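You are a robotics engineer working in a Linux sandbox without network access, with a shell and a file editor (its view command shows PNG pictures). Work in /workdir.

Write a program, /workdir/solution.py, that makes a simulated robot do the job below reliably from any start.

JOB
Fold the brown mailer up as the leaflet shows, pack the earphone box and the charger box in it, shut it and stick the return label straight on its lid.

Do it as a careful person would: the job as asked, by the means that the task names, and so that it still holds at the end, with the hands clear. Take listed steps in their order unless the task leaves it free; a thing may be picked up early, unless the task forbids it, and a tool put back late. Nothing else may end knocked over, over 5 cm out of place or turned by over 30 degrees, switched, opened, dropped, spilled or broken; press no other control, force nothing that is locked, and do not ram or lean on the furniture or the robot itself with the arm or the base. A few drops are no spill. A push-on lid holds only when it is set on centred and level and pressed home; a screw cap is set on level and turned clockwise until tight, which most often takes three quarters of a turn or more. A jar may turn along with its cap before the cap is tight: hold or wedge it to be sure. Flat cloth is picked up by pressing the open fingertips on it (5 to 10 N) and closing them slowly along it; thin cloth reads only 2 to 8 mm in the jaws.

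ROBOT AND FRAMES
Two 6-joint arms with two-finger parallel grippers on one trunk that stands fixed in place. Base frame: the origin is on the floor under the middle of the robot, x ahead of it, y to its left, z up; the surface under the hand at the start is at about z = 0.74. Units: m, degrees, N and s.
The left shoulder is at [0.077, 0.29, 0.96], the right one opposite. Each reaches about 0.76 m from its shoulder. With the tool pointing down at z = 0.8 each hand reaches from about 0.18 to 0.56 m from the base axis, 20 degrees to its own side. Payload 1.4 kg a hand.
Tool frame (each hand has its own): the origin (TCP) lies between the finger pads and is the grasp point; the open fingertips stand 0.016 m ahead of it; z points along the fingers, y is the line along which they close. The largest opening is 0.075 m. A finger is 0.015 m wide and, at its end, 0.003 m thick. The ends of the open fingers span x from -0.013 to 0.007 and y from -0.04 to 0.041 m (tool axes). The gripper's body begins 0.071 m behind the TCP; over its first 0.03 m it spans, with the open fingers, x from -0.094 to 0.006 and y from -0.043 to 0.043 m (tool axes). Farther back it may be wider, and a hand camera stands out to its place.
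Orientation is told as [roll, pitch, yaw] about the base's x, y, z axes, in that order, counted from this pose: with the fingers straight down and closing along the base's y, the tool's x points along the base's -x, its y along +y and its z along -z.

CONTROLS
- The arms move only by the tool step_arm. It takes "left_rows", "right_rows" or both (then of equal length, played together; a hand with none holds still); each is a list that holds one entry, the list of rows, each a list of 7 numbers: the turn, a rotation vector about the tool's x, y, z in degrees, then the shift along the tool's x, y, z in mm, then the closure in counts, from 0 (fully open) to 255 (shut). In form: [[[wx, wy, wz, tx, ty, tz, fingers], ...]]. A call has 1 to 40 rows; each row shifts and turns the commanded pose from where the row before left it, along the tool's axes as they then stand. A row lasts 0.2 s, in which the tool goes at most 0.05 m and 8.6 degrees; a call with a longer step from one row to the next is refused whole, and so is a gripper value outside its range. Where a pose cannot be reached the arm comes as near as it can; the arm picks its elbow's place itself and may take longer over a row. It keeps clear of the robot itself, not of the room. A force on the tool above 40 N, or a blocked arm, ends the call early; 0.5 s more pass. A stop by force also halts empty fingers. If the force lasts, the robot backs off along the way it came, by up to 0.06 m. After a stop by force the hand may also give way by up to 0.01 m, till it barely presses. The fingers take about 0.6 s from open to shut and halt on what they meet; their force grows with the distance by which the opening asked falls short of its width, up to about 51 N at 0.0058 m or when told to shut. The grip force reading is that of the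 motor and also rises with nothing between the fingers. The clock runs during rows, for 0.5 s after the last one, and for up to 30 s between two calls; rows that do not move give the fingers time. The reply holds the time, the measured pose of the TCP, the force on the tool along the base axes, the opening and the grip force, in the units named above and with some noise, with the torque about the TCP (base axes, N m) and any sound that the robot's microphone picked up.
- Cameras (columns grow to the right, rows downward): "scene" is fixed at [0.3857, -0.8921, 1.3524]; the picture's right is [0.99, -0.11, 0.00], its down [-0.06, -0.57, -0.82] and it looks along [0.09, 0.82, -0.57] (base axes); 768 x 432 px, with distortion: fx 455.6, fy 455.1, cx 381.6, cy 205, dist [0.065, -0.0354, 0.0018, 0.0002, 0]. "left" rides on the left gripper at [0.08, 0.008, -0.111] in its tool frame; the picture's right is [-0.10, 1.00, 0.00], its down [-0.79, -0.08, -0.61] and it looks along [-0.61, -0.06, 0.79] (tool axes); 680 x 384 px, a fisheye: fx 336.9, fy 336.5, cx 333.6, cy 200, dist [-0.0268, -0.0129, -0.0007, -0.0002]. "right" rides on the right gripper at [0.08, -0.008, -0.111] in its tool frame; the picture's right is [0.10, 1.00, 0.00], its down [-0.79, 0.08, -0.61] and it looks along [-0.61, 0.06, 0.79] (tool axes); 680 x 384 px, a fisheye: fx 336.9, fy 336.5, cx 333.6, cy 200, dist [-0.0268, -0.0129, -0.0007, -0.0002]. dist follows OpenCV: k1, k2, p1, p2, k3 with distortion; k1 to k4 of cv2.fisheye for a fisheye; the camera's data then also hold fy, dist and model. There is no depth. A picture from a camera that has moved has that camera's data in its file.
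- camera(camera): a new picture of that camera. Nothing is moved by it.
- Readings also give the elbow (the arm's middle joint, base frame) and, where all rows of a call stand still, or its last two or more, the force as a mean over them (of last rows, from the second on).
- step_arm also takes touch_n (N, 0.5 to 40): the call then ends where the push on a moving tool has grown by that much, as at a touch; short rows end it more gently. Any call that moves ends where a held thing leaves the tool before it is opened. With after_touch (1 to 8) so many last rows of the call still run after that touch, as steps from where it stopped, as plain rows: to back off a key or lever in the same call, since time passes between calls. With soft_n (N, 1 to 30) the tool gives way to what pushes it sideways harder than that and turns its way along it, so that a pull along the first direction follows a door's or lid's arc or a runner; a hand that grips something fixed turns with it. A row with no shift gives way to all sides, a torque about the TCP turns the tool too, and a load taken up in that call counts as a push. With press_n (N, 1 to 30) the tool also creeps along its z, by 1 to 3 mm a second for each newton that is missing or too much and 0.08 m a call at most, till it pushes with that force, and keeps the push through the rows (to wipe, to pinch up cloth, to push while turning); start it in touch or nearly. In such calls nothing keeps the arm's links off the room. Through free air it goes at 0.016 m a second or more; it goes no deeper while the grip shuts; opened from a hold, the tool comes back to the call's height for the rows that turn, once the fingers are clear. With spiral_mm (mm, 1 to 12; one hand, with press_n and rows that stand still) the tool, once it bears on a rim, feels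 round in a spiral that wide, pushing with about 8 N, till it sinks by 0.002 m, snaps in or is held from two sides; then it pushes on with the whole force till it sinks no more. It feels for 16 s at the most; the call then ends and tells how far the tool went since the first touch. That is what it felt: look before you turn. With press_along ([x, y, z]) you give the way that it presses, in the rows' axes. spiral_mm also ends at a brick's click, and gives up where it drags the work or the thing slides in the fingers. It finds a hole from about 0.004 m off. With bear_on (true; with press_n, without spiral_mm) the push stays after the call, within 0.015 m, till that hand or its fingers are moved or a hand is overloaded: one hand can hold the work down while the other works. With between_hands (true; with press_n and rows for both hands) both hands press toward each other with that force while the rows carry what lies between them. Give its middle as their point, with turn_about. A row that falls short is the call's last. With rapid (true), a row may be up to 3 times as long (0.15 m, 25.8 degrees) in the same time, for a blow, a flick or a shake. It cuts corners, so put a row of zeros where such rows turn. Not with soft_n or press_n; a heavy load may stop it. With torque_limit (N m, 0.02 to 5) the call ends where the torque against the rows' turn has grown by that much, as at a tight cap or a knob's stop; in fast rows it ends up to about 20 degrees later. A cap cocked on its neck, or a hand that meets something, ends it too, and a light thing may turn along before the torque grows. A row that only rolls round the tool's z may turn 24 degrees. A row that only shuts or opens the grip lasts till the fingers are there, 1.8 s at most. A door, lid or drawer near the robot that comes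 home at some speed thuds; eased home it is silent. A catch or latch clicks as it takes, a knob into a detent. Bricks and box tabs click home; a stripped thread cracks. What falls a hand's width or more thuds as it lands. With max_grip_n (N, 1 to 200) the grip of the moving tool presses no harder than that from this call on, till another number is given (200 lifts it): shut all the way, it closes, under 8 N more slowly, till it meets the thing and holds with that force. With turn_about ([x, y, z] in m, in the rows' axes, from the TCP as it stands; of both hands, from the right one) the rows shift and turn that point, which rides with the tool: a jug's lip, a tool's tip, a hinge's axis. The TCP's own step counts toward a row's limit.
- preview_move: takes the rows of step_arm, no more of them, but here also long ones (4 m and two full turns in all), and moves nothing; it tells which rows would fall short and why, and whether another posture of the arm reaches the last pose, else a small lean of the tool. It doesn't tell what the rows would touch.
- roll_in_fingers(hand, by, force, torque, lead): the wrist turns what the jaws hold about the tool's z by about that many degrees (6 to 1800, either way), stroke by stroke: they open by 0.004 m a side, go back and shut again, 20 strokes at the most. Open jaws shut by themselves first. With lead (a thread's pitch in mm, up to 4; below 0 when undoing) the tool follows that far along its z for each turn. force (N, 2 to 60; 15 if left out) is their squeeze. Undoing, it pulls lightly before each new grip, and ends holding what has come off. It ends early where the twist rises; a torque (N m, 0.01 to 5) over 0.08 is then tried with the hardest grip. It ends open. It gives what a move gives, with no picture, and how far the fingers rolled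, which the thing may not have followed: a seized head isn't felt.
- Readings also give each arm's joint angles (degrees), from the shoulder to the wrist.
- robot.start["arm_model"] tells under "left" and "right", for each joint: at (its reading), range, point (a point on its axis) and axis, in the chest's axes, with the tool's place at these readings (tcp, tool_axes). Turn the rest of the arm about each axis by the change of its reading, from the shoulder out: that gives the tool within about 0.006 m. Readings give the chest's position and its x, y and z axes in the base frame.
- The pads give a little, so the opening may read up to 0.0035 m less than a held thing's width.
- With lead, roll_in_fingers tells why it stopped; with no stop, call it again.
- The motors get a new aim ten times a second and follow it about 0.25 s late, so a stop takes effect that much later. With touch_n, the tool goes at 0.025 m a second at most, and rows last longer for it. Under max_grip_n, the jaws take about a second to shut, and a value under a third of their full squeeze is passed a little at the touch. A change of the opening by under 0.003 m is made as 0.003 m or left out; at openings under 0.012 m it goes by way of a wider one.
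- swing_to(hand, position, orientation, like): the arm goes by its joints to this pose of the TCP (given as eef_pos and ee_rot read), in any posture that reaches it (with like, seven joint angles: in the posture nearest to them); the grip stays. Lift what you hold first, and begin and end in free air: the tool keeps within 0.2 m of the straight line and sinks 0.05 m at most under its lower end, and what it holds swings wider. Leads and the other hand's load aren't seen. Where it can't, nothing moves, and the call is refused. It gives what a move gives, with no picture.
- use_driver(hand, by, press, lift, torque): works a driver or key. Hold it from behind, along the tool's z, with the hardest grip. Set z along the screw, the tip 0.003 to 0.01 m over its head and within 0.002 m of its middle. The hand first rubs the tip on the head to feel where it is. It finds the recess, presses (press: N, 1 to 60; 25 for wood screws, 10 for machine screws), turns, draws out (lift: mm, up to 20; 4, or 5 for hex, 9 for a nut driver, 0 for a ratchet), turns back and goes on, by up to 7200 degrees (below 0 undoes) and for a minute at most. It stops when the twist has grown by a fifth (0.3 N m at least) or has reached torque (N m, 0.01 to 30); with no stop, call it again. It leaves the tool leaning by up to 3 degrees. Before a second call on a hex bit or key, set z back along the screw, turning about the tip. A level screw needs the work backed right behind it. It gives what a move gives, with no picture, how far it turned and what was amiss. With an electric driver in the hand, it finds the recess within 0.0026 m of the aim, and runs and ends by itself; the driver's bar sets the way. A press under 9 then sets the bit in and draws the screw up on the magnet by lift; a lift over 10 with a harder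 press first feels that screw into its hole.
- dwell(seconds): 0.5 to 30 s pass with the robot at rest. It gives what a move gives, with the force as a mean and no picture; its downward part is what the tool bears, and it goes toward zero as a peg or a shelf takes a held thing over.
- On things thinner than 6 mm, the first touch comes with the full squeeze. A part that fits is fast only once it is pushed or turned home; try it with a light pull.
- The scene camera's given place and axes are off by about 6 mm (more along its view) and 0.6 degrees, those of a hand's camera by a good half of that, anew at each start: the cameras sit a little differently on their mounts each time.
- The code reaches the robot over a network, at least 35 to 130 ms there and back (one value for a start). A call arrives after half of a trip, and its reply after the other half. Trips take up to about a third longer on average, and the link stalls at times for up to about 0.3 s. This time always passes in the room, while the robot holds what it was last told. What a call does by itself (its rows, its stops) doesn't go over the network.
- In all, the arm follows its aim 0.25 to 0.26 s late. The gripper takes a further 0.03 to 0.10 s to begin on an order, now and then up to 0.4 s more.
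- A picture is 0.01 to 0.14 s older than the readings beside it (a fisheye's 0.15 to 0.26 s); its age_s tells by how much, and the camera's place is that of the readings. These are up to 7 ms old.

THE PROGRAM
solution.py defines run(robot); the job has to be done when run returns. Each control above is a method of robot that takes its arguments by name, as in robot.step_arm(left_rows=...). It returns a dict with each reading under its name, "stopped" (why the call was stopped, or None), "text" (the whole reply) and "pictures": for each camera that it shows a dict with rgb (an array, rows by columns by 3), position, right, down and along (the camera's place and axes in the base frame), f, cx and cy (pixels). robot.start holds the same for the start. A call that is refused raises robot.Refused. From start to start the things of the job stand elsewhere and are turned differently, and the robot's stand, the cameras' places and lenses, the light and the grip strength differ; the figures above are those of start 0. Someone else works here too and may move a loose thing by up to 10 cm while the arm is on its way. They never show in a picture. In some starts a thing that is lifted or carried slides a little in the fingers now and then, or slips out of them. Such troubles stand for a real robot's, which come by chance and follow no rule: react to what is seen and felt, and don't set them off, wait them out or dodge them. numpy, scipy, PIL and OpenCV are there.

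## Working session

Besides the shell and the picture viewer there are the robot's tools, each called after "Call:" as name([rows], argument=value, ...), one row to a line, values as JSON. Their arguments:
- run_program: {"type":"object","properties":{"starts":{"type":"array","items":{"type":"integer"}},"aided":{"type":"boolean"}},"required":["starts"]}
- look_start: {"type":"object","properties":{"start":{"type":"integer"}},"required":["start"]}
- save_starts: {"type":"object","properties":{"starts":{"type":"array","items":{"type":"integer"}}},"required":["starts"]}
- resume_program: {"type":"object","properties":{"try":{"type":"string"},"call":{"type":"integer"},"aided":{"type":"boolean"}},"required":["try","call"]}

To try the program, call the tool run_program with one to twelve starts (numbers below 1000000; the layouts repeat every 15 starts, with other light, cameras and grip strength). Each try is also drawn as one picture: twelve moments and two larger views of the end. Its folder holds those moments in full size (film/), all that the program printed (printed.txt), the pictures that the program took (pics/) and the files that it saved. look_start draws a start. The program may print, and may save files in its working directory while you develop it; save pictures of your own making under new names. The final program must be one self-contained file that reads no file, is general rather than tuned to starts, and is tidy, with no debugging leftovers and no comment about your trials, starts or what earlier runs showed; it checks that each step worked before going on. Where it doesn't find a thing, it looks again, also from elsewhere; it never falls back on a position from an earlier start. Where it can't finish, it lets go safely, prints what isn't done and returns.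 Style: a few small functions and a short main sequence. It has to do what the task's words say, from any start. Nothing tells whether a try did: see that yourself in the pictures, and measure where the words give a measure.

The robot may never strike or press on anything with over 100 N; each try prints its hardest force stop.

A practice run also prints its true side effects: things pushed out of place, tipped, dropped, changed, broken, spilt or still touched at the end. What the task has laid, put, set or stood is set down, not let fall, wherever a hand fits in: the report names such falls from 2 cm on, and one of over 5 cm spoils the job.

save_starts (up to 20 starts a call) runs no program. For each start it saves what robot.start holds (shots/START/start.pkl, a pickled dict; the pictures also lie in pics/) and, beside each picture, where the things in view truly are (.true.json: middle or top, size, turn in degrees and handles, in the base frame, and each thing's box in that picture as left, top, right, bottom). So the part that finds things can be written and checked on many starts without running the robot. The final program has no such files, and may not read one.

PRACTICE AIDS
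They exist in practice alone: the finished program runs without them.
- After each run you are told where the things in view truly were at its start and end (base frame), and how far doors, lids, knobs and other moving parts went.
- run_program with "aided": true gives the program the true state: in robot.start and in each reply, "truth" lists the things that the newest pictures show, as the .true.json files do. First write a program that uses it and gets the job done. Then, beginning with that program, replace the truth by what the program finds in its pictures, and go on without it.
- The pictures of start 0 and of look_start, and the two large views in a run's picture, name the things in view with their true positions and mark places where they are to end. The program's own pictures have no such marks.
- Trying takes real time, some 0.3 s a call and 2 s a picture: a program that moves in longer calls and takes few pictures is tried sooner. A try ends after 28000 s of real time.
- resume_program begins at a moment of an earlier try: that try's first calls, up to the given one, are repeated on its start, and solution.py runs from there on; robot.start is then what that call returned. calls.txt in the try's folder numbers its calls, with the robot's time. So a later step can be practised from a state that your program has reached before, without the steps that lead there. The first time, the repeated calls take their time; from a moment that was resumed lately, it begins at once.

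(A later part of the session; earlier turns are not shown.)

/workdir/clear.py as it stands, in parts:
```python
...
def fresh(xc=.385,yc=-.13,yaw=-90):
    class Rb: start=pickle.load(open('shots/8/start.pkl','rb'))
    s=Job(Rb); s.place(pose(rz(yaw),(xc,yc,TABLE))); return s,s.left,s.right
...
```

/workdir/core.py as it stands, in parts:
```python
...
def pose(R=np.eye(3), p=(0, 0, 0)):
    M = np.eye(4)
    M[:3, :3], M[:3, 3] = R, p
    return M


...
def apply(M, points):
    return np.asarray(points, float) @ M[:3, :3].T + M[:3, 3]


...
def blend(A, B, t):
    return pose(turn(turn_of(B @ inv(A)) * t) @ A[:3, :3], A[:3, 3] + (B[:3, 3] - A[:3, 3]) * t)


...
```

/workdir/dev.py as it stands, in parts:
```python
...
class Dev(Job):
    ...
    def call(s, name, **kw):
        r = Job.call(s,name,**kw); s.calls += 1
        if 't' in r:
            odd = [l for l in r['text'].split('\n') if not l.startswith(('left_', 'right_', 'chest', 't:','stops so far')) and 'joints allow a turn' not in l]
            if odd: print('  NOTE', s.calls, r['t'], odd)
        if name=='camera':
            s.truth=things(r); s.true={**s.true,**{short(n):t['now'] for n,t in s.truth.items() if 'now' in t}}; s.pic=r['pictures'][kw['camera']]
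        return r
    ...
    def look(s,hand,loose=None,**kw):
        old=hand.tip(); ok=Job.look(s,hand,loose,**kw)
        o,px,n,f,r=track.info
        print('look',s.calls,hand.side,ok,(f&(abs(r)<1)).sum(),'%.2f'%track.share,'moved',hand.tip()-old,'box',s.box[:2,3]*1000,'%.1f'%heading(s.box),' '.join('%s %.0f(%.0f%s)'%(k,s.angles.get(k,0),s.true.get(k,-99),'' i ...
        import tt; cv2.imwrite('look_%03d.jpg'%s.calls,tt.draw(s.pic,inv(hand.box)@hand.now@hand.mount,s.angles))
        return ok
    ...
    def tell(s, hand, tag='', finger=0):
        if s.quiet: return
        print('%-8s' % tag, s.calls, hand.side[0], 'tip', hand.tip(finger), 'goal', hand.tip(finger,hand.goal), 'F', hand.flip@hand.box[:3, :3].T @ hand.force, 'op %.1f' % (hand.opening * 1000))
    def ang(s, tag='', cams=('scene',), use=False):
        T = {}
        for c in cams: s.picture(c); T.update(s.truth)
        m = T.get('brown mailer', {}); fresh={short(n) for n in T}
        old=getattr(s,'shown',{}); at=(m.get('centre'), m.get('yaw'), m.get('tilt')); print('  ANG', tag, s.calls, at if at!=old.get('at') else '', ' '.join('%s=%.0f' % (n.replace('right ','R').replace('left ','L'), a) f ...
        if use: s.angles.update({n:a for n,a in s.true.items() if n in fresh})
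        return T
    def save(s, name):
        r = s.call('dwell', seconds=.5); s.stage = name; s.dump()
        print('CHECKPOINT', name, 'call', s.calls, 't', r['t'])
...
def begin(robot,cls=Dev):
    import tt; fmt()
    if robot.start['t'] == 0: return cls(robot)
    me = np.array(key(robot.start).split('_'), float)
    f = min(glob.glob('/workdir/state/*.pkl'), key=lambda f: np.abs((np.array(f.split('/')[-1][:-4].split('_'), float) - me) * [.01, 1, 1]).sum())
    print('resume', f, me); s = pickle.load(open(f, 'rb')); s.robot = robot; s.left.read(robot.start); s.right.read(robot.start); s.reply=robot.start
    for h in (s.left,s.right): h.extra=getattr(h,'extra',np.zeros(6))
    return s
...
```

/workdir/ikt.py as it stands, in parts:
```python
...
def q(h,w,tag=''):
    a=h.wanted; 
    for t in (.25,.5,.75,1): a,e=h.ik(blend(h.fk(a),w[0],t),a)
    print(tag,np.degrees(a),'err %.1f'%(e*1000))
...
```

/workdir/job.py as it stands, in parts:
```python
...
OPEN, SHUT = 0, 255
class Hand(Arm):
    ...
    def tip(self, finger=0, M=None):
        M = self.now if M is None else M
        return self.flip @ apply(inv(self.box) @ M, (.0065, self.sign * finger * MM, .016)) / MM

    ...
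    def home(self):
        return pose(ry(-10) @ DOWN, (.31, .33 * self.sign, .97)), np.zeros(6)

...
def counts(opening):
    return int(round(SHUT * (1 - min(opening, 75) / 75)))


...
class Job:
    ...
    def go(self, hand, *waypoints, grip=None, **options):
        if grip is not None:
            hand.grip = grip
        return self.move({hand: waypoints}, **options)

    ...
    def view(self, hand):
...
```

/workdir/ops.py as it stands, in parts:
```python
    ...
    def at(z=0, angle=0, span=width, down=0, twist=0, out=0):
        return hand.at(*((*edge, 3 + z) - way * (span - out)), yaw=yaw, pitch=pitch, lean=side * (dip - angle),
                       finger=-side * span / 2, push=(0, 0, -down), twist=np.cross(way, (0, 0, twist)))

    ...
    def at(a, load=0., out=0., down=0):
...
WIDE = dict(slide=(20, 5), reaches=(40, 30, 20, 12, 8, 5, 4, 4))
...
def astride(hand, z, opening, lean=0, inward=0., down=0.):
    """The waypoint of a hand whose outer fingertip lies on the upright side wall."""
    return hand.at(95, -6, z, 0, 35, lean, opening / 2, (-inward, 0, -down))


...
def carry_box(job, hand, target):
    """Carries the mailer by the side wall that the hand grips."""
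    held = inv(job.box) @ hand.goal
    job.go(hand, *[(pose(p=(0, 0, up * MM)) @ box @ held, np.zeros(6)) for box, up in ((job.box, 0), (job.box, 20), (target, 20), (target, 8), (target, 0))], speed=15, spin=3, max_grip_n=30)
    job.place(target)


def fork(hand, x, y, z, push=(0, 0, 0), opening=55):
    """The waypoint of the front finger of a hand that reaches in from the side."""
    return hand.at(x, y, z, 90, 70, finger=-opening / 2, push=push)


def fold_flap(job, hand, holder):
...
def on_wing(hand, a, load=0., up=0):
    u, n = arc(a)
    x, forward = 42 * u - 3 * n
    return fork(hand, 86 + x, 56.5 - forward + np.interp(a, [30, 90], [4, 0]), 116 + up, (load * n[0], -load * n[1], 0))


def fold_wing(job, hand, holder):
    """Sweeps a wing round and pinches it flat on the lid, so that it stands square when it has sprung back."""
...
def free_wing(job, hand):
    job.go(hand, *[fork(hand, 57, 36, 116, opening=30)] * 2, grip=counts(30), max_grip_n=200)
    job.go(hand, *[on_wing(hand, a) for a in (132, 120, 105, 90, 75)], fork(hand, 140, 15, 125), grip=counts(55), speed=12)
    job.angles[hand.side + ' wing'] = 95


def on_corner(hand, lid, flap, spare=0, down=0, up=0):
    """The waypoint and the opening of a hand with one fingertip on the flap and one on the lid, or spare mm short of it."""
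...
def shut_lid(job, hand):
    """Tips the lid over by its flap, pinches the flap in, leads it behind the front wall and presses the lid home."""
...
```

```bash
cd /workdir; cat old/sol069.py; echo ------; cat old/sol056.py; echo -----; cat solution.py; echo ----; cat clear.py; cat mont.py p.sh tt.py top.py; ls old; ls runs | tail -8; ls shots/8 shots/8/pics
```

```text
import sys; sys.path.insert(0,'/workdir')
from dev import *
from ops import *
def run(robot):
    s=begin(robot); L,R=s.left,s.right; s.angles['back']=90; s.angles['front']=88
    s.go(R,astride(R,20,9)); s.go(R,astride(R,20,24),astride(R,110,24,10),R.at(230,-6,130,0,35,30),grip=counts(24),max_grip_n=200)
    s.look(R,{'lid':3},**WIDE)
    carry_box(s,L,pose(rz(-100),(.375,-.09,TABLE))); s.ang('carried')
    s.go(L,astride(L,32,24),astride(L,110,24,10),L.at(200,-6,130,0,35,30),grip=counts(24),max_grip_n=200)
    s.look(L,{'lid':3},**WIDE)
    s.go(L,L.at(200,20,160,60,45),fork(L,160,29,130),grip=counts(55)); s.look(L,{'lid':3})
    s.go(L,fork(L,140,29,116),fork(L,58,29,116)); s.go(L,*[fork(L,58,55,116,opening=3)]*4,grip=SHUT); s.tell(L,'holds')
    s.go(R,R.at(220,0,180,50,45),fork(R,160,20,200)); s.look(R,{'lid':3},**WIDE)
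    fold_flap(s,R,L); s.ang('',('right','scene'))
    s.go(R,fork(R,160,40,170)); s.look(R,{'lid':3,'flap':10},**WIDE)
    fold_wing(s,R,L)
    s.go(L,fork(L,58,36,116,opening=40),fork(L,150,36,125,opening=40),grip=counts(40)); s.go(L,fork(L,160,40,170)); s.look(L,{'lid':3},**WIDE)
    fold_wing(s,L,R)
    free_wing(s,R); free_wing(s,L); s.ang('wings',('left','right','scene'),use=True); s.save('wings')
    s.go(L,L.at(200,0,160,90,45),grip=OPEN); assert s.look(L,{'lid':3,'flap':10},**WIDE)
    s.go(R,R.at(150,20,200,90,50),R.at(100,20,230,90,40)); s.look(R,{'lid':3,'flap':10},**WIDE)
    s.go(R,R.at(30,50,240,90,20)); s.look(R,{'lid':3,'flap':5})
    shut_lid(s,R); s.call('dwell',seconds=3); s.ang('end',('left','right','scene'))
------
import sys; sys.path.insert(0,'/workdir')
from dev import *
from ops import *
def run(robot):
    s=begin(robot); L,R=s.left,s.right; s.quiet=False
    fold_walls(s)
    fold_ears(s,R)
    hold(s,R,150,0,14,yaw=90,pitch=30); let_go(s,L); s.go(L,L.at(150,0,100,90,30))
    s.look(L,{'back':6,'front':6})
    fold_ears(s,L); s.save('ears')
    s.go(L,L.home()); let_go(s,R,100); take_front(s,R); s.go(R,on_front(R,s.angles['front'],down=4),on_front(R,93,down=6),on_front(R,93,down=6),on_front(R,90)); s.go(R,on_front(R,90),on_front(R,90),on_front(R,90,up=80),R.at(190,20,170,90,50),grip=counts(44)); s.ang('free',('right','scene'),use=True); s.save('front')
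    take_lid(s,R); s.ang('lid',('right','scene'),use=True)
    s.save('lid'); raise_side(s,L,R,on_lid(R,84,down=8)); s.go(R,on_lid(R,92,down=8)); s.save('over'); latch_side(s,L); s.save('side1')
-----
import sys; sys.path.insert(0,'/workdir')
from dev import *
from ops import *
def run(robot):
    s=begin(robot); L,R=s.left,s.right
    s.go(L,astride(L,32,24),astride(L,110,24,10),L.at(200,-6,150,0,35,30),grip=counts(24),max_grip_n=200)
    F=pose(rz(-59),(.547,.166,TABLE))
    def show(tag):
        T=s.ang(tag,('left',)); print(tag,s.calls,{k:v for k,v in T.get('return label',{}).items() if k!='box'}, apply(inv(F)@L.now,(.0065,0,.016))/MM, F[:3,:3].T@L.force, L.opening)
    at=lambda x,y,z,p=55,**k: L.at(x,y,z,0,p,spin=90,box=F,**k)
    s.go(L,L.at(0,-30,150,0,15,box=F),grip=OPEN); s.view(L); show('above')
    s.go(L,L.at(0,-50,80,0,35,box=F)); s.view(L); show('front')
    s.go(L,at(6,-75,110)); s.view(L); show('side')
    s.go(L,at(6,-55,75),grip=counts(30)); s.view(L); show('near')
    s.go(L,at(6,-29,75),at(6,-29,75),speed=8); show('in')
    s.go(L,*[at(6,-29,75)]*4,grip=SHUT,max_grip_n=15); show('shut')
    for y,z in ((-32,85),(-36,100),(-40,120),(-45,145),(-60,175)):
        s.go(L,at(6,y,z),speed=8); show('pull')
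    s.ang('',('scene',))
    s.go(L,at(6,-140,130),at(6,-140,80),speed=15); show('low'); s.ang('',('scene',))
    for y,z in ((-140,60),(-142,45),(-146,30),(-150,15),(-150,8)):
        s.go(L,at(6,y,z),speed=8); show('lay')
    s.go(L,at(6,-150,8),at(6,-150,8),grip=counts(10)); show('open')
    s.go(L,at(6,-165,10),speed=5); show('out')
    s.go(L,at(6,-185,14),speed=5); show('out')
    s.go(L,at(6,-185,70)); show('away'); s.ang('',('scene',))
----
# offline clearance model of the hand against the mailer (dev only)
from ikt import *
from scipy.spatial import cKDTree
def cloud(op):
    P=[]
    for z in np.arange(16,-67.1,-3):
        x0=np.interp(-z,[-16,10,31,45,50],[-6,-30,-50,-75,-100]); t=np.interp(-z,[-16,10,31,50],[3,8,16,24])
        for x in np.linspace(x0,6.5,int((6.5-x0)/4)+2):
            tt=t*np.interp(x,[x0,max(x0+1,-20)],[min(1,6/t) if z>-48 else 1,1])
            for s in (-1,1): P+=[(x,s*(op/2),z),(x,s*(op/2+tt/2),z),(x,s*(op/2+tt),z)]
    for x in np.arange(-94,7,5):
        for y in np.arange(-42,43,6): P+=[(x,y,-67),(x,y,-84)]
    for z in np.arange(-84,-200,-6):
        for a in np.arange(0,6.28,.2): P.append((-44+30*np.cos(a),30*np.sin(a),z))
    for x in range(-15,62,4): P+=[(x,y,z) for y in (-8,8) for z in(-107,-115)]
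    for a in np.arange(0,6.28,.4): P+=[(72+15*np.cos(a),y,-111+15*np.sin(a)) for y in (-20,-7,7,20)]
    return np.array(P)*MM
def sdist(P,outline):
    o=np.array(outline,float); a,b=o,np.roll(o,-1,0); d=b-a; q=P[:,None,:2]-a
    t=((q*d).sum(2)/((d*d).sum(1)+1e-9)).clip(0,1); e=np.linalg.norm(q-t[...,None]*d,axis=2).min(1)
    c=((a[:,1]>P[:,1:2])!=(b[:,1]>P[:,1:2]))&(P[:,:1]<a[:,0]+(P[:,1:2]-a[:,1])*d[:,0]/(d[:,1]+1e-9))
    e[c.sum(1)%2==1]=0
    return np.hypot(e,P[:,2]-1.5)-1.5
def clearance(h,w,angles,op=0,limit=8,skip=(),other=None):
    a=h.q
    for t in (.25,.5,.75,1): a,e=h.ik(blend(h.fk(h.q),w[0],t),a,h.offset,.04)
    F,ax,pt=h.chain(a); I=inv(F); c=apply(I,(0,0,0))*0+(-.044,0,-.186); d=unit(I[:3,:3]@ax[4]); d=d*np.sign(d@(I[:3,:3]@(F[:3,3]-pt[3]))); e1=unit(np.cross(d,(0,0,1)))
    motor=[c+d*l+.03*(np.cos(t)*e1+np.sin(t)*np.array([0,0,1])) for l in np.arange(-.07,.096,.008) for t in np.arange(0,6.28,.25)]
    C=np.r_[cloud(op),motor]; W=apply(inv(h.box)@w[0],C); out=[]
    for n,M in fold(angles).items():
        if n in skip: continue
        d=sdist(apply(inv(M),W)/MM,PANELS[n][3]); i=d.argmin()
        if d[i]<limit:
            j=np.where(d<max(d[i],0)+.5)[0]; j=j[C[j,2].argmin()]
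            out.append('%s %.0f@z%.0f[t%.0f,%.0f]'%(n.replace('right ','R').replace('left ','L'),d[i],W[j,2]/MM,C[j,0]/MM,C[j,2]/MM))
    far=C[:,2]<-.03
    if W[far,2].min()<.012: out.append('TABLE %.0f'%(W[far,2].min()/MM))
    if other is not None:
        d=cKDTree(apply(other[0][0],cloud(other[1]))).query(apply(w[0],C))[0].min()/MM
        if d<40: out.append('HAND %.0f'%d)
    return ('q%s '%np.degrees(a).round().astype(int))+('SHORT %.0f '%(e*1000) if e>3e-4 else '')+'; '.join(out)
def fresh(xc=.385,yc=-.13,yaw=-90):
    class Rb: start=pickle.load(open('shots/8/start.pkl','rb'))
    s=Job(Rb); s.place(pose(rz(yaw),(xc,yc,TABLE))); return s,s.left,s.right
def pushed(h,ws,name,A,a=0,op=0,n=2,skip=(),**kw):
    """plays waypoints; the named panel gives way"""
    out=[]; C=cloud(op)
    for k,(w0,w1) in enumerate(zip(ws,ws[1:])):
        for j,t in enumerate(np.linspace(0,1,8*n+1)[1:]):
            M=blend(w0[0],w1[0],t); W=apply(inv(h.box)@M,C)
            while a<185:
                P=apply(inv(fold({**A,name:a})[name]),W)/MM; d=sdist(P,PANELS[name][3])
                if d.min()>=0: break
                c=P[d<=0].mean(0); a+=1; out=c
            if j%8==7: print('%.1f'%(k+t),h.tip(0,M),'a=%d'%a,np.abs(out[:2]) if len(out) else '',clearance(h,(M,),{**A,name:a},op,skip=[name,*skip],**kw))
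import sys,cv2,numpy as np,glob
# usage: mont.py run cols scale [patterns...]
run=sorted(glob.glob('/workdir/runs/'+sys.argv[1]+'*'))[-1]; cols=int(sys.argv[2]); sc=float(sys.argv[3]); ims=[]
for pat in sys.argv[4:]:
    crop=None
    if ':' in pat: pat,c=pat.split(':'); crop=list(map(int,c.split(',')))
    sl=slice(None)
    if '@' in pat: pat,c=pat.split('@'); sl=slice(*[int(x) if x else None for x in c.split('~')])
    for f in sorted(glob.glob(run+'/'+('' if '/' in pat else 'pics/')+pat+'.png'))[sl]:
        im=cv2.imread(f)
        if crop: im=im[crop[1]:crop[3],crop[0]:crop[2]]
        im=cv2.resize((255*(im/255.)**.7).astype(np.uint8),None,fx=sc,fy=sc,interpolation=cv2.INTER_CUBIC if sc>1 else cv2.INTER_AREA)
        cv2.putText(im,f.split('/')[-1][:-4],(3,14),0,.5,(0,255,255),1); ims.append(im)
H=max(i.shape[0] for i in ims); W=max(i.shape[1] for i in ims)
ims=[np.pad(i,((0,H-i.shape[0]),(0,W-i.shape[1]),(0,0))) for i in ims]
while len(ims)%cols: ims.append(np.zeros_like(ims[0]))
cv2.imwrite('/workdir/pics/a.png',np.vstack([np.hstack(ims[i:i+cols]) for i in range(0,len(ims),cols)]))
#!/bin/bash
cat $(ls -d /workdir/runs/$1* | tail -1)/printed.txt
from model import *
import glob,time,json
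def load(f):
    d=json.load(open(f[:-4]+'.json')); d['rgb']=cv2.imread(f)[...,::-1].copy(); return d
def draw(p,C,A,scale=1):
    im=(255*(p['rgb'][...,::-1]/255.)**.7).astype(np.uint8); im=cv2.resize(im,None,fx=scale,fy=scale)
    for z in (CARD/2,):
        for q in project(p,C,carry(A,OWNER,RIM+[0,0,z])): cv2.circle(im,tuple(np.rint((q+.5)*scale).clip(-1e4,1e4).astype(int).tolist()),0,(255,255,0),-1)
    if hasattr(track,'info'):
        o,px,n,f,r=track.info
        for q,ff,rr in zip(px,f,r): cv2.circle(im,tuple(np.rint((q+.5)*scale).astype(int).tolist()),1,(0,255,0) if ff and abs(rr)<1 else (0,0,255),-1)
    return im
if __name__=='__main__':
    fs=sorted(glob.glob('runs/015*/pics/*right.png')); print(fs); print(open(fs[0][:-4]+'.json').read())
    ims=[]
    for f,a in ((fs[-1],77),(fs[3],30)):
        p=load(f); box=pose(rz(-83),[.382,-.038,TABLE]); t=time.time()
        C,A,n=track(p,inv(box)@camera_pose(p),{'right inner':a-10},{'right inner':20},reaches=(40,30,20,12,8,5,4,4)); print(A,n,time.time()-t)
        ims.append(draw(p,C,A,1))
    cv2.imwrite('pics/a.png',np.hstack(ims))
import pickle,json,glob,sys
from model import *
ims=[]
for i in range(15):
    st=pickle.load(open(f'shots/{i}/start.pkl','rb')); p=st['pictures']['scene']
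    S=300; xs=np.arange(1.0,0.0,-1/S); ys=np.arange(.6,-.7,-1/S)
    G=np.stack(np.broadcast_arrays(xs[:,None],ys[None],TABLE),-1)
    uv=project(p,camera_pose(p),G.reshape(-1,3)).reshape(*G.shape[:2],2)
    im=np.nan_to_num(sample(p['rgb'].astype(np.float32),uv)); im=(255*(im/255)**.7).astype(np.uint8)[...,::-1].copy()
    px=lambda q:(int((.6-q[1])*S),int((1-q[0])*S))
    for x in np.arange(.2,.9,.2): cv2.line(im,px((x,.6)),px((x,-.7)),(0,200,200),1)
    for y in (-.3,0,.3): cv2.line(im,px((0,y)),px((1,y)),(0,200,200),1)
    T={}
    for f in glob.glob(f'shots/{i}/pics/*.true.json'): T.update({t['name']:t for t in json.load(open(f))['things']})
    m=T['brown mailer']; M=pose(rz(m['yaw']),m['centre'])
    [cv2.circle(im,px(q),0,(0,0,255),-1) for q in apply(M,RIM)]
    for n,sz,off,col in (('earphone box',(.088,.05),0,(255,255,0)),('charger box',(.08,.046),0,(0,128,255)),('return label',(.12,.118),.04,(255,0,255))):
        if n in T:
            t=T[n]; M=pose(rz(t['yaw']),t['centre']); c=np.array([[1,1,0],[1,-1,0],[-1,-1,0],[-1,1,0]])*[sz[0]/2,sz[1]/2,0]+[0,off,0]
            cv2.polylines(im,[np.array([px(q) for q in apply(M,c)])],True,col,1)
    cv2.putText(im,str(i),(3,20),0,.7,(0,255,0),2); ims.append(im)
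ims.append(ims[0]*0)
cv2.imwrite('pics/a.png',np.vstack([np.hstack(ims[i:i+4]) for i in range(0,16,4)]))
cal.pkl
cal1.py
cal2.py
cal3.py
geo.py
lib.py
ops_043.py
sol056.py
sol069.py
t.py
t2.py
t3.py
t4.py
t5.py
t6.py
t7.py
t8.py
t9.py
vis.py
063_start8
064_start8
065_start8
066_start8
067_start8
068_start8
069_start8
070_start8
shots/8:
pics
start.pkl

shots/8/pics:
000_left.json
000_left.png
000_left.true.json
000_right.json
000_right.png
000_right.true.json
000_scene.json
000_scene.png
000_scene.true.json
```

View /workdir/start0/pics/000_scene.png

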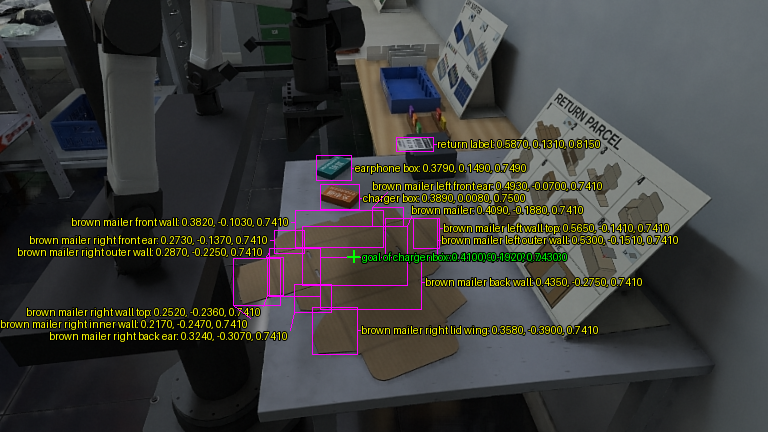

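```bash
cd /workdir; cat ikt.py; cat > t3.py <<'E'
from clear import *
from ops import *
np.set_printoptions(precision=1,suppress=True,linewidth=170)
HULL=np.array([(6.5,y,16) for y in(-40,40)]+[(x,y,z) for x in(-100,6) for y in(-50,50) for z in(-50,-84)]+[(87,y,z) for y in(-20,20) for z in(-96,-126)]+[(-44+30*np.cos(a),30*np.sin(a),-210) for a in np.arange(0,6.28,.8)])*MM
def score(h,ws):
    worst=[0,180,9]; q=h.q
    for w in ws:
        for t in (.33,.66,1): q,e=h.ik(blend(h.fk(q),w[0],t),q,h.offset,.07)
        worst=[max(worst[0],e*1000),min(worst[1],np.degrees(q[2])),min(worst[2],apply(w[0],HULL)[:,0].min())]
    return '%s%s%s'%('E' if worst[0]>.3 else '.','q' if worst[1]<35 else '.','B' if worst[2]<.175 else '.')
for yaw in (-90,-105,-120,-135):
  for xc in (.36,.40,.44):
    out=[]
    for yc in (0,-.08,-.16,-.24):
        s,L,R=fresh(xc,yc,yaw)
        out.append(' '.join([score(L,[L.at(x,-19,z,0,25) for x in(-31,31) for z in(110,5)]),
         score(L,[fork(L,160,29,130),fork(L,58,55,116),on_wing(L,-25,up=65),on_wing(L,90),on_wing(L,132)]),
         score(R,[fork(R,160,40,170),fork(R,125,80,223),fork(R,55,56,228),fork(R,55,15,145),on_wing(R,-25),on_wing(R,132)]),
         score(R,[R.at(30,50,240,90,20),on_corner(R,0,80)[0],on_corner(R,67,120)[0],R.at(8,-5,70,90,20)]),
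         score(L,[L.at(-22,-30,z,0,55,spin=90) for z in(140,80)]),score(L,[L.at(-22,-30,z,0,55,spin=-90) for z in(140,80)]),score(R,[R.at(22,-30,z,0,55,spin=90) for z in(140,80)])]))
    print(yaw,xc,' | '.join(out))
E
time python3 t3.py; ls runs/069_start8 runs/070_start8/pics | head -60
```

```text
import pickle,glob,sys
from dev import *
fmt()
def st(name):
    for f in sorted(glob.glob('state/*.pkl'),key=os.path.getmtime)[::-1]:
        s=pickle.load(open(f,'rb'))
        if s.stage==name: return s
def q(h,w,tag=''):
    a=h.wanted; 
    for t in (.25,.5,.75,1): a,e=h.ik(blend(h.fk(a),w[0],t),a)
    print(tag,np.degrees(a),'err %.1f'%(e*1000))
if __name__=='__main__':
    s=st('cal'); R=s.right
    for yaw,p,l in ((71,0,5),(66,28,5),(60,30,5),(71,35,4),(50,30,5)): q(R,R.at(120,222,0,yaw=yaw,pitch=p,lean=l,finger=37.5),(yaw,p,l))
-90 0.36 ... ... ... ..B ..B E.B ..B | ... ... E.. ..B ..B E.B ..B | Eq. ... E.. ..B .qB E.B ..B | Eq. ... E.. ..B EqB E.B E.B
-90 0.4 ... ... ... Eq. ..B E.B ..B | ... ... E.. ... ..B E.B ..B | Eq. ... E.. ... .qB E.B ..B | Eq. ... E.. E.. EqB E.B ..B
-90 0.44 ... ... ... Eq. ... E.. ... | .q. ... E.. E.. ... E.. ... | Eq. ... E.. E.. Eq. E.. ... | Eq. ... E.. E.. Eq. E.. ...
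-105 0.36 ... E.. ... ..B ..B E.B ..B | ... ... ... ..B ..B E.B ..B | .q. ... E.. ..B ..B E.B ..B | Eq. .q. E.. ..B EqB E.B ..B
-105 0.4 ... E.. ... ... ..B ... ... | ... Eq. ... ... ..B E.. ... | Eq. Eq. E.. ... ..B E.. ... | Eq. Eq. E.. ... EqB E.. ...
-105 0.44 ... Eq. ... Eq. ... ... ... | ... Eq. ... ... ... E.. ... | Eq. Eq. E.. ... ... E.. ... | Eq. Eq. E.. E.. Eq. E.. ...
-120 0.36 ... E.. ... ... ..B ..B ..B | ... Eq. ... ... ..B ..B ..B | ... Eq. E.. ... ..B ..B ..B | Eq. Eq. E.. ... ..B E.B ..B
-120 0.4 ... Eq. ... ... ..B ... ... | ... Eq. ... ... ..B ... ... | .q. Eq. ... ... ..B ... ... | Eq. Eq. E.. ... ..B ... ...
-120 0.44 ... Eq. ... ... ... ... ... | ... Eq. ... ... ... ... ... | Eq. Eq. ... ... ... ... ... | Eq. Eq. E.. ... ... ... ...
-135 0.36 ... Eq. E.B ... ..B ... E.. | ... Eq. ..B ... ..B ... ... | ... Eq. ..B ... ..B ... ... | Eq. Eq. E.B ... ..B ... ...
-135 0.4 ... Eq. ... ... ..B ... E.. | ... Eq. ... ... ..B ... ... | ... Eq. ... ... ..B ... ... | Eq. Eq. ... ... ..B ... ...
-135 0.44 ... Eq. ... ... ... ... Eq. | ... Eq. ... ... ... ... ... | Eq. Eq. ... ... ... ... ... | Eq. Eq. ... ... ... ... ...
runs/069_start8:
calls.txt
film
film.png
look_341.jpg
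look_346.jpg
look_349.jpg
look_354.jpg
look_374.jpg
look_396.jpg
look_425.jpg
look_428.jpg
look_431.jpg
pics
printed.txt
solution.py

runs/070_start8/pics:
391_left.json
391_left.png
392_left.json
392_left.png
395_left.json
395_left.png
396_left.json
396_left.png
399_left.json
399_left.png
400_left.json
400_left.png
403_left.json
403_left.png
404_left.json
404_left.png
406_left.json
406_left.png
409_left.json
409_left.png
411_left.json
411_left.png
413_left.json
413_left.png
415_left.json
415_left.png
417_left.json
417_left.png
419_left.json
419_left.png
420_scene.json
420_scene.png
422_left.json
422_left.png
423_scene.json
423_scene.png
425_left.json
425_left.png
427_left.json
427_left.png
429_left.json
429_left.png
real	0m17.928s
user	0m16.749s
sys	0m0.325s
```

```bash
cd /workdir; cat >> ops.py <<'E'


def pack(job, hand, item, width, x):
    """Takes a small box by its long sides and sets it down in the mailer."""
    def at(z, box, x=0, y=0, down=0):
        return hand.at(x, y - 14, z, 0, 25, box=box, push=(0, 0, -down))

    job.go(hand, at(110, item), at(50, item), grip=OPEN, speed=40, spin=7)
    job.view(hand)
    job.go(hand, at(20, item), at(8, item), at(3, item), at(3, item), speed=15)
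    job.go(hand, *[at(3, item)] * 4, grip=SHUT, max_grip_n=25)
    job.tell(hand, 'gripped')
    job.go(hand, at(20, item), at(100, item), at(100, hand.box, x, -5), speed=25)
    job.look(hand, {'lid': 3}); job.tell(hand, 'over'); print(job.truth)
    job.go(hand, *[at(z, hand.box, x, -5, f) for z, f in ((90, 0), (25, 0), (12, 0), (6, 1), (6, 3))], speed=15)
    job.tell(hand, 'down'); job.ang('', (hand.side,))
    job.go(hand, *[at(6, hand.box, x, -5)] * 2, grip=counts(width + 7))
    job.go(hand, at(30, hand.box, x, -5), at(110, hand.box, x, -5), speed=15)
    T = job.ang('', (hand.side,)); print([(n, t['centre'], t['yaw']) for n, t in T.items() if n.endswith('box')])
E
cat > solution.py <<'E'
import sys; sys.path.insert(0,'/workdir')
from dev import *
from ops import *
def run(robot):
    s=begin(robot); L,R=s.left,s.right; s.angles['back']=90; s.angles['front']=88
    s.go(R,astride(R,20,9)); s.go(R,astride(R,20,24),astride(R,110,24,10),R.at(230,-6,130,0,35,30),grip=counts(24),max_grip_n=200)
    s.look(R,{'lid':3},**WIDE)
    carry_box(s,L,pose(rz(-102),(.39,-.06,TABLE))); s.ang('carried')
    s.go(L,astride(L,32,24),astride(L,110,24,10),L.at(200,-6,130,0,35,30),grip=counts(24),max_grip_n=200)
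    s.look(L,{'lid':3},**WIDE); s.go(R,R.home())
    pack(s,L,pose(rz(-120),(.406,.283,TABLE)),46,-31)
    pack(s,L,pose(rz(-88),(.285,.273,TABLE)),50,31)
    s.save('packed')
    s.go(L,L.at(200,20,160,60,45),fork(L,160,29,130),grip=counts(55)); s.look(L,{'lid':3})
    s.go(L,fork(L,140,29,116),fork(L,58,29,116)); s.go(L,*[fork(L,58,55,116,opening=3)]*4,grip=SHUT); s.tell(L,'holds')
    s.go(R,R.at(220,0,180,50,45),fork(R,160,20,200)); s.look(R,{'lid':3},**WIDE)
    fold_flap(s,R,L); s.ang('',('right','scene'))
    s.go(R,fork(R,160,40,170)); s.look(R,{'lid':3,'flap':10},**WIDE)
    fold_wing(s,R,L)
    s.go(L,fork(L,58,36,116,opening=40),fork(L,150,36,125,opening=40),grip=counts(40)); s.go(L,fork(L,160,40,170)); s.look(L,{'lid':3},**WIDE)
    fold_wing(s,L,R)
    free_wing(s,R); free_wing(s,L); s.ang('wings',('left','right','scene'),use=True); s.save('wings')
    s.go(L,L.at(200,0,160,90,45),grip=OPEN); assert s.look(L,{'lid':3,'flap':10},**WIDE)
    s.go(R,R.at(150,20,200,90,50),R.at(100,20,230,90,40)); s.look(R,{'lid':3,'flap':10},**WIDE)
    s.go(R,R.at(30,50,240,90,20)); s.look(R,{'lid':3,'flap':5})
    shut_lid(s,R); s.call('dwell',seconds=3); s.ang('end',('left','right','scene'),use=True); s.save('shut')
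    s.go(L,L.home()); s.go(R,R.at(60,-40,170,0,20)); s.look(R,{},**WIDE)
    F=pose(rz(-59),(.547,.166,TABLE))
    def show(tag):
        T=s.ang(tag,('right',)); print(tag,s.calls,{k:v for k,v in T.get('return label',{}).items() if k!='box'}, R.tip(), R.box[:3,:3].T@R.force, R.opening)
    at=lambda x,y,z,p=55,box=F,**k: R.at(x,y,z,0,p,spin=90,box=box,**k)
    s.go(R,at(6,-90,140),at(6,-55,75),grip=counts(30)); s.view(R); show('near')
    s.go(R,at(6,-29,75),at(6,-29,75),speed=8)
    s.go(R,*[at(6,-29,75)]*4,grip=SHUT,max_grip_n=15); show('shut')
    s.go(R,*[at(6,y,z) for y,z in ((-32,85),(-36,100),(-40,120),(-45,145),(-60,175))],speed=8); show('pull')
    B=R.box
    s.go(R,at(26,-18,175,box=B),at(26,-18,140,box=B),speed=15); s.view(R); show('low'); s.ang('',('scene','left'))
    s.go(R,*[at(26,y,70+z,box=B) for y,z in ((-18,60),(-20,45),(-24,30),(-28,15),(-28,8),(-28,8))],speed=8); show('lay')
    s.go(R,*[at(26,-28,78,box=B)]*2,grip=counts(10))
    s.go(R,at(26,-43,80,box=B),at(26,-63,84,box=B),speed=5)
    s.go(R,at(26,-63,130,box=B),R.at(26,2,130,90,20),grip=counts(50)); show('away'); s.ang('',('scene',))
    for op in (65,25):
        s.go(R,*[R.at(14,2,z,90,20,push=(0,0,-f)) for z,f in ((85,0),(75,0),(70,2),(70,8),(70,8),(70,0),(85,0))],grip=counts(op),speed=10,max_grip_n=200); show('press')
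    s.go(R,R.home()); s.ang('',('scene',))
E
(for i in $(seq 1 40); do top -b -n1 | head -12 | tail -6; sleep 15; done > /tmp/top.log 2>&1 &)
```

```text
(no output)
```

Call:
resume_program(try="064_start8", call=336, aided=true)

```text
start 8: the program ran to its end; ended at 597 s after 190 calls; force stops 0; side effects: none; picture: runs/071_start8/film.png
truly, at the start (base frame, m): brown mailer middle [0.346, -0.119, 0.741], turned -91.0 degrees; earphone box middle [0.285, 0.273, 0.749], turned 2.0 degrees; brown mailer inside top [0.35, -0.119, 0.743], turned -91.0 degrees; charger box middle [0.406, 0.283, 0.75], turned -30.0 degrees; return label middle [0.547, 0.166, 0.815], turned -59.0 degrees; brown mailer left inner wall middle [0.348, 0.081, 0.741], turned to 0.0 degrees (shut 90.0, open 0.0); brown mailer front wall middle [0.256, -0.118, 0.741], turned to 0.0 degrees (shut 90.0, open 0.0); brown mailer left wall top middle [0.348, 0.045, 0.741], turned to 0.0 degrees (shut 90.0, open 0.0); brown mailer left front ear middle [0.259, -0.003, 0.741], turned to -0.0 degrees (shut 90.0, open 0.0); brown mailer left outer wall middle [0.347, 0.008, 0.741], turned to -0.0 degrees (shut 90.0, open 0.0); brown mailer right front ear middle [0.257, -0.233, 0.741], turned to -0.0 degrees (shut 90.0, open 0.0); label feeder middle [0.582, 0.187, 0.777], turned -59.0 degrees; brown mailer right outer wall middle [0.345, -0.246, 0.741], turned to -0.0 degrees (shut 90.0, open 0.0); brown mailer back wall middle [0.436, -0.12, 0.741], turned to -0.0 degrees (shut 90.0, open 0.0); brown mailer left back ear middle [0.436, -0.005, 0.741], turned to 0.0 degrees (shut 90.0, open 0.0); brown mailer right wall top middle [0.345, -0.283, 0.741], turned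 to 0.0 degrees (shut 90.0, open 0.0)
truly, at the end (base frame, m): earphone box middle [0.33, 0.317, 0.749], turned 1.0 degrees; brown mailer inside top [0.348, -0.062, 0.743], turned -117.0 degrees; return label middle [0.343, -0.087, 0.808], turned -116.0 degrees; brown mailer right wall top middle [0.303, -0.14, 0.809], turned to 80.5 degrees (shut 90.0, open 0.0); brown mailer right outer wall middle [0.301, -0.143, 0.775], turned to 89.7 degrees (shut 90.0, open 0.0); brown mailer right inner wall middle [0.305, -0.137, 0.777], turned to 98.8 degrees (shut 90.0, open 0.0); brown mailer right lid wing middle [0.31, -0.129, 0.782], turned to 103.0 degrees (shut 90.0, open 0.0); brown mailer lid middle [0.345, -0.061, 0.806], turned to 91.4 degrees (shut 90.0, open 0.0); brown mailer back wall middle [0.394, -0.086, 0.775], turned to 91.0 degrees (shut 90.0, open 0.0); brown mailer tuck flap middle [0.297, -0.036, 0.774], turned to 88.2 degrees (shut 90.0, open 0.0); brown mailer front wall middle [0.294, -0.034, 0.775], turned to 89.3 degrees (shut 90.0, open 0.0); brown mailer left wall top middle [0.386, 0.02, 0.809], turned to 80.9 degrees (shut 90.0, open 0.0); green day flag middle [0.582, 0.443, 0.77], turned -90.0 degrees; label feeder middle [0.582, 0.187, 0.777], turned -59.0 degrees; brown mailer left outer wall middle [0.387, 0.023, 0.775], turned to 89.7 degrees (shut 90.0, open 0.0); brown mailer left inner wall middle [0.384, 0.016, 0.777], turned to 98.4 degrees (shut 90.0, open 0.0)
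truly, parts that move: brown mailer left inner wall turns from 90 (shut) to 0 (open) degrees: 0 at the start, 0 to 99.5 on the way, 98.4 at the end; brown mailer front wall turns from 90 (shut) to 0 (open) degrees: 0 at the start, 0 to 89.5 on the way, 89.3 at the end; brown mailer left wall top turns from 90 (shut) to 0 (open) degrees: 0 at the start, 0 to 80.9 on the way, 80.9 at the end; brown mailer left front ear turns from 90 (shut) to 0 (open) degrees: -0 at the start, -0 to 89.6 on the way, 89.5 at the end; brown mailer left outer wall turns from 90 (shut) to 0 (open) degrees: -0 at the start, -0 to 90 on the way, 89.7 at the end; brown mailer right front ear turns from 90 (shut) to 0 (open) degrees: -0 at the start, -0 to 89.5 on the way, 89.5 at the end; brown mailer right outer wall turns from 90 (shut) to 0 (open) degrees: -0 at the start, -0 to 89.7 on the way, 89.7 at the end; brown mailer back wall turns from 90 (shut) to 0 (open) degrees: -0 at the start, -0 to 91.1 on the way, 91 at the end
-1.1  4.7] op 38.1
  ANG  479 ([0.394, -0.077, 0.741], -106.0, 0) flap=112 lid=65
corner   480 r tip [  8.4 -46.2  70.8] goal [  8.  -41.9  75.6] F [ 0.1 -0.7  3.1] op 38.1
  ANG  481  flap=111 lid=74
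open     482 r tip [  9.7 -15.7  83.1] goal [  7.9 -12.   90.1] F [-1.5  0.5  2.8] op 60.2
  ANG  483 ([0.391, -0.079, 0.741], -106.0, 0) flap=97 lid=81
  ANG free 485 ([0.39, -0.079, 0.741], -106.0, 0) lid=83
home     486 r tip [ 13.5 -10.2  70.5] goal [ 8. -5. 70.] F [ 1.7 -3.6 17.9] op 74.8
  ANG home 488  flap=88 lid=92
  ANG end 493  
CHECKPOINT shut call 494 t 544.2
look 498 right True 186 0.98 moved [-5.  -3.6 -1. ] box [401.5 -77.8] -105.0 
  ANG near 502 (None, None, None) 
near 502 {'name': 'return label', 'centre': [0.547, 0.166, 0.815], 'size': [0.06, 0.085, 0.0], 'yaw': -59.0, 'tilt': 0, 'foot_top_z': [0.814, 0.816]} [-226.8   43.6   75.4] [ 1.9 -1.   0.3] 0.0303
  ANG shut 505  
shut 505 {'name': 'return label', 'centre': [0.549, 0.167, 0.823], 'size': [0.06, 0.085, 0.0], 'yaw': -59.0, 'tilt': 0, 'foot_top_z': [0.815, 0.831]} [-249.7   64.6   90.2] [ 3.4 -0.7  3.1] 0.0003
  ANG pull 507 ([0.39, -0.079, 0.741], -106.0, 0) 
pull 507 {'name': 'return label', 'centre': [0.515, 0.147, 0.886], 'size': [0.06, 0.085, 0.0], 'yaw': -58.0, 'tilt': 40, 'foot_top_z': [0.859, 0.913]} [-224.9   41.1  173.3] [-3.2  1.3  0. ] 0.0003
  ANG low 511  
low 511 {'name': 'return label', 'centre': [0.395, -0.103, 0.851], 'size': [0.06, 0.085, 0.0], 'yaw': -104.0, 'tilt': 41, 'foot_top_z': [0.824, 0.879]} [ 27.5 -18.7 138.4] [-0.6  0.   0.7] 0.0003
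  ANG  513  
  ANG lay 515 ([0.391, -0.079, 0.741], -106.0, 0) 
lay 515 {'name': 'return label', 'centre': [0.397, -0.106, 0.815], 'size': [0.06, 0.085, 0.0], 'yaw': -105.0, 'tilt': 3, 'foot_top_z': [0.808, 0.823]} [ 27.  -26.2  83.7] [ 0.6 -0.4  1.9] 0.0003
  ANG away 519 (None, None, None) 
away 519 {'name': 'return label', 'centre': [0.348, -0.09, 0.826], 'size': [0.06, 0.085, 0.0], 'yaw': -116.0, 'tilt': 32, 'foot_top_z': [0.809, 0.844]} [ 26.3   1.3 128.6] [ 1.1 -1.3 -0.3] 0.0503
  ANG  520  
  ANG press 522  
press 522 {'name': 'return label', 'centre': [0.343, -0.087, 0.808], 'size': [0.06, 0.085, 0.0], 'yaw': -116.0, 'tilt': 2, 'foot_top_z': [0.806, 0.811]} [15.6  1.6 82.8] [-0.   0.4 -0.8] 0.0653
  ANG press 524  
press 524 {'name': 'return label', 'centre': [0.343, -0.087, 0.808], 'size': [0.06, 0.085, 0.0], 'yaw': -116.0, 'tilt': 2, 'foot_top_z': [0.806, 0.81]} [15.6  1.9 83.4] [ 0.5 -1.  -0.6] 0.0252
  ANG  526
```

```bash
cd /workdir; ./p.sh | cut -c1-260 | grep -v insist | head -70; head -30 /tmp/top.log
```

```text
resume /workdir/state/382.7_0.3507_-0.2775.pkl [382.7   0.4  -0.3]
DESYNC   339 r tip [227.2  21.9 166. ] goal [230.3  -5.7 130. ] F [-1.4  0.1 -0.1] op 24.5
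synced   340 r tip [228.1  -6.7 130.8] goal [230.3  -5.7 130. ] F [-1.5 -0.9  0. ] op 24.5
look 341 right True 101 0.59 moved [  8.7 -31.7 -34.3] box [ 371.5 -176.5] -93.0 lid -2(0)
  ANG carried 343 ([0.38, -0.063, 0.745], -103.0, 2) Rinner=99
look 346 left True 108 0.63 moved [ 4.1 -2.5  3.5] box [391.3 -59.4] -101.8 lid -0(1)
gripped  352 l tip [343.7 -71.8   3.7] goal [342.3 -68.7   5.9] F [ 0.  -1.7  1. ] op 45.9
look 355 left True 173 0.83 moved [ 3.5  1.6 -3.6] box [390.6 -60.2] -101.6 lid 0(1)
over     355 l tip [-26.3 -19.2  94.8] goal [-27.2 -17.5  95.9] F [ 1.5 -1.2 -0.3] op 45.6
{'brown mailer': {'name': 'brown mailer', 'centre': [0.381, -0.064, 0.741], 'size': [0.186, 0.113, 0.003], 'yaw': -103.0, 'tilt': 0, 'foot_top_z': [0.74, 0.743]}, 'earphone box': {'name': 'earphone box', 'centre': [0.285, 0.273, 0.749], 'size': [0.088, 0.05, 0
down     356 l tip [-29.9 -20.3   8.1] goal [-31. -19.   6.] F [ 0.5 -1.3  4. ] op 45.6
  ANG  357 ([0.382, -0.065, 0.741], -102.0, 0) 
  ANG  360  
[('earphone box', [0.285, 0.273, 0.749], 2.0), ('charger box', [0.375, -0.093, 0.753], -12.0)]
  NOTE 361 419.7 ["left hand out of reach, approached as far as the arm can: row 10 (row 10: the arm would meet the robot's body; short by 0.007 m and 0.0 degrees)"]
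DESYNC   362 l tip [ 297.2 -179.7  109.5] goal [ 304.3 -182.    49.6] F [-0.4  0.9 -0.1] op 74.8
synced   363 l tip [ 304.4 -178.8   53.6] goal [ 304.3 -182.    49.6] F [-1.1  0.4  1.4] op 74.8
  NOTE 365 422.3 ["left hand out of reach, approached as far as the arm can: row 1 (row 1: the arm would meet the robot's body; short by 0.007 m and 0.0 degrees)"]
gripped  366 l tip [ 304.3 -185.2   41.8] goal [ 304.3 -182.9    2.1] F [ 0.9 -1.4  0.1] op 0.0
DESYNC   368 l tip [ 32.6 -13.2 145.5] goal [ 31.1 -19.1  99.7] F [ 1.1 -1.6  0.6] op 0.0
synced   369 l tip [ 31.8 -16.  107.7] goal [ 31.1 -19.1  99.7] F [-1.4  0.4  0.5] op 0.0
look 370 left True 155 0.80 moved [ -0.7  -3.7 -35.7] box [390.3 -60.8] -101.5 lid -0(1)
over     370 l tip [ 32.3 -17.3 109.4] goal [ 31.6 -20.4 101.3] F [-1.4  0.4  0.5] op 0.0
{'brown mailer': {'name': 'brown mailer', 'centre': [0.382, -0.065, 0.741], 'size': [0.186, 0.113, 0.003], 'yaw': -102.0, 'tilt': 0, 'foot_top_z': [0.74, 0.743]}, 'earphone box': {'name': 'earphone box', 'centre': [0.33, 0.317, 0.749], 'size': [0.088, 0.05, 0.
down     371 l tip [ 35.7 -21.9   3.8] goal [ 31. -19.   6.] F [-0.1 -0.6  4.7] op 0.0
  ANG  372  
  ANG  375 ([0.382, -0.064, 0.741], -103.0, 0) 
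[('earphone box', [0.33, 0.317, 0.749], 1.0), ('charger box', [0.375, -0.093, 0.753], -12.0)]
CHECKPOINT packed call 376 t 439.9
look 379 left True 483 0.93 moved [-2.7 -1.4  2.1] box [390.6 -60.4] -102.3 lid -1(1)
holds    381 l tip [ 61.1  57.1 111.6] goal [ 58.   56.5 116. ] F [ 0.3  0.8 -0.2] op 30.9
look 384 right True 189 0.64 moved [21.5  1.1  3.4] box [390.1 -41. ] -101.2 lid -1(1)
  ANG flap 398 ([0.39, -0.07, 0.742], -102.0, 1) back=90 flap=128
  ANG  401 ([0.388, -0.07, 0.742], -102.0, 1) flap=67
look 404 right True 147 0.53 moved [-24.6  -3.5  -3.7] box [392.8 -63.4] -102.5 lid -2(2) flap 68(67)
  ANG wing 418 ([0.392, -0.07, 0.743], -102.0, 1) lid=2 Rwing=131
flat     420 r tip [ 59.9  56.8 114.5] goal [ 57.  56. 116.] F [ 0.7 -2.4  1. ] op 5.4
  ANG flat 422 ([0.387, -0.069, 0.742], -103.0, 0) Rwing=172
look 426 left True 279 0.86 moved [ 5.  -6.1  1.3] box [392.8 -65.2] -104.4 lid -2(1)
  IK SHORT 427 1.2 [('left', array([ 13.9,  66. ,  44.2,  74.1,  19.9, -91.9]))]
  ANG wing 440 ([0.393, -0.069, 0.742], -105.0, 0) Lwing=129
flat     442 l tip [ 59.6  56.2 115.4] goal [ 57.  56. 116.] F [-0.4 -3.1  0.3] op 5.4
  ANG flat 444 ([0.388, -0.068, 0.742], -105.0, 0) Lwing=172
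  ANG wings 451 ([0.393, -0.077, 0.741], -106.0, 0) front=90 Lwing=99 Rwing=103
CHECKPOINT wings call 452 t 507.6
look 455 left True 201 0.75 moved [ 10.  -11.4  -1.2] box [397.7 -76.7] -105.1 lid 3(2) flap 64(67)
look 458 right True 115 0.60 moved [4.1 2.2 1.8] box [398.1 -72.6] -106.5 lid 2(2) flap 63(67)
look 461 right True 153 0.83 moved [ 1.4 -0.9 -0.9] box [398.5 -72.2] -105.5 lid 2(2) flap 66(67)
tip over 463 r tip [  7.    1.3 165.4] goal [  8.   -2.2 169.1] F [-1.1  2.3  3.8] op 62.6
  ANG  464  flap=99 lid=14
tip over 465 r tip [  8.1 -19.6 148.1] goal [  8.  -23.2 151.5] F [-0.6  2.2  2.5] op 62.6
  ANG  466  flap=108 lid=12
corner   467 r tip [  8.2 -17.  143.3] goal [  8.  -27.  141.8] F [0.3 2.8 4.9] op 49.0
  ANG  468 ([0.389, -0.076, 0.741], -106.0, 0) flap=115 lid=16
corner   469 r tip [  8.3 -19.4 139.1] goal [  8.  -25.1 134.3] F [1.  0.3 7. ] op 43.5
  ANG  470 ([0.39, -0.077, 0.741], -106.0, 0) lid=24
  NOTE 471 524.9 ['stopped in row 3 (right hand): the held thing left the tool; the commanded pose is now the measured one']
corner   472 r tip [  9.3 -25.1 129.2] goal [  8.  -23.2 126.6] F [ 0.8 -2.4  6.6] op 38.4
  ANG  473 ([0.392, -0.077, 0.741], -106.0, 0) lid=35
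corner   474 r tip [  9.5 -35.4 113.3] goal [  8.  -32.  111.9] F [-0.8  0.1  5.6] op 38.1
  ANG  475  lid=46
corner   476 r tip [  9.9 -42.1  95.2] goal [  8.  -38.2  95.9] F [-1.6  0.4  3. ] op 38.1
  ANG  477 ([0.393, -0.077, 0.741], -106.0, 0) lid=58
corner   478 r tip [  8.7 -44.3  83.7] goal [  8.  -40.6  85.8] F [ 0.  -1.1  4.7] op 38.1
  ANG  479 ([0.394, -0.077, 0.741], -106.0, 0) flap=112 lid=65
corner   480 r tip [  8.4 -46.2  70.8] goal [  8.  -41.9  75.6] F [ 0.1 -0.7  3.1] op 38.1
  ANG  481  flap=111 lid=74
open     482 r tip [  9.7 -15.7  83.1] goal [  7.9 -12.   90.1] F [-1.5  0.5  2.8] op 60.2
  ANG  483 ([0.391, -0.079, 0.741], -106.0, 0) flap=97 lid=81
  ANG free 485 ([0.39, -0.079, 0.741], -106.0, 0) lid=83
  PID USER      PR  NI    VIRT    RES    SHR S  %CPU  %MEM     TIME+ COMMAND
  444 root      20   0    1396   1100   1000 S   4.9   0.0   0:00.69 memfd:sea+
 7219 root      20   0       0      0      0 I   4.9   0.0   0:08.64 kdamond.0
    1 root      10 -10   66204  13636  10132 S   0.0   0.3   1:29.45 process_a+
    2 root      20   0       0      0      0 S   0.0   0.0   0:00.01 kthreadd
    3 root      20   0       0      0      0 S   0.0   0.0   0:00.00 pool_work+
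  PID USER      PR  NI    VIRT    RES    SHR S  %CPU  %MEM     TIME+ COMMAND
    1 root      10 -10   66208  13640  10132 S   0.0   0.3   1:29.48 process_a+
    2 root      20   0       0      0      0 S   0.0   0.0   0:00.01 kthreadd
    3 root      20   0       0      0      0 S   0.0   0.0   0:00.00 pool_work+
    4 root       0 -20       0      0      0 I   0.0   0.0   0:00.00 kworker/R+
    5 root       0 -20       0      0      0 I   0.0   0.0   0:00.00 kworker/R+
  PID USER      PR  NI    VIRT    RES    SHR S  %CPU  %MEM     TIME+ COMMAND
 7710 agent     20   0   18368  14740   8828 S   4.9   0.4   0:00.07 python3.13
 7713 agent     20   0  422916  99756  52772 S   4.9   2.4   0:00.80 python3.13
    1 root      10 -10   66996  14052  10132 S   0.0   0.3   1:29.54 process_a+
    2 root      20   0       0      0      0 S   0.0   0.0   0:00.01 kthreadd
    3 root      20   0       0      0      0 S   0.0   0.0   0:00.00 pool_work+
  PID USER      PR  NI    VIRT    RES    SHR S  %CPU  %MEM     TIME+ COMMAND
  440 root      20   0   22660  17068   5608 S   4.9   0.4   2:36.81 python3.13
    1 root      10 -10   67324  14408  10132 S   0.0   0.4   1:29.59 process_a+
    2 root      20   0       0      0      0 S   0.0   0.0   0:00.01 kthreadd
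    3 root      20   0       0      0      0 S   0.0   0.0   0:00.00 pool_work+
    4 root       0 -20       0      0      0 I   0.0   0.0   0:00.00 kworker/R+
  PID USER      PR  NI    VIRT    RES    SHR S  %CPU  %MEM     TIME+ COMMAND
    1 root      10 -10   67320  14408  10132 S   0.0   0.4   1:29.64 process_a+
    2 root      20   0       0      0      0 S   0.0   0.0   0:00.01 kthreadd
    3 root      20   0       0      0      0 S   0.0   0.0   0:00.00 pool_work+
    4 root       0 -20       0      0      0 I   0.0   0.0   0:00.00 kworker/R+
    5 root       0 -20       0      0      0 I   0.0   0.0   0:00.00 kworker/R+
```

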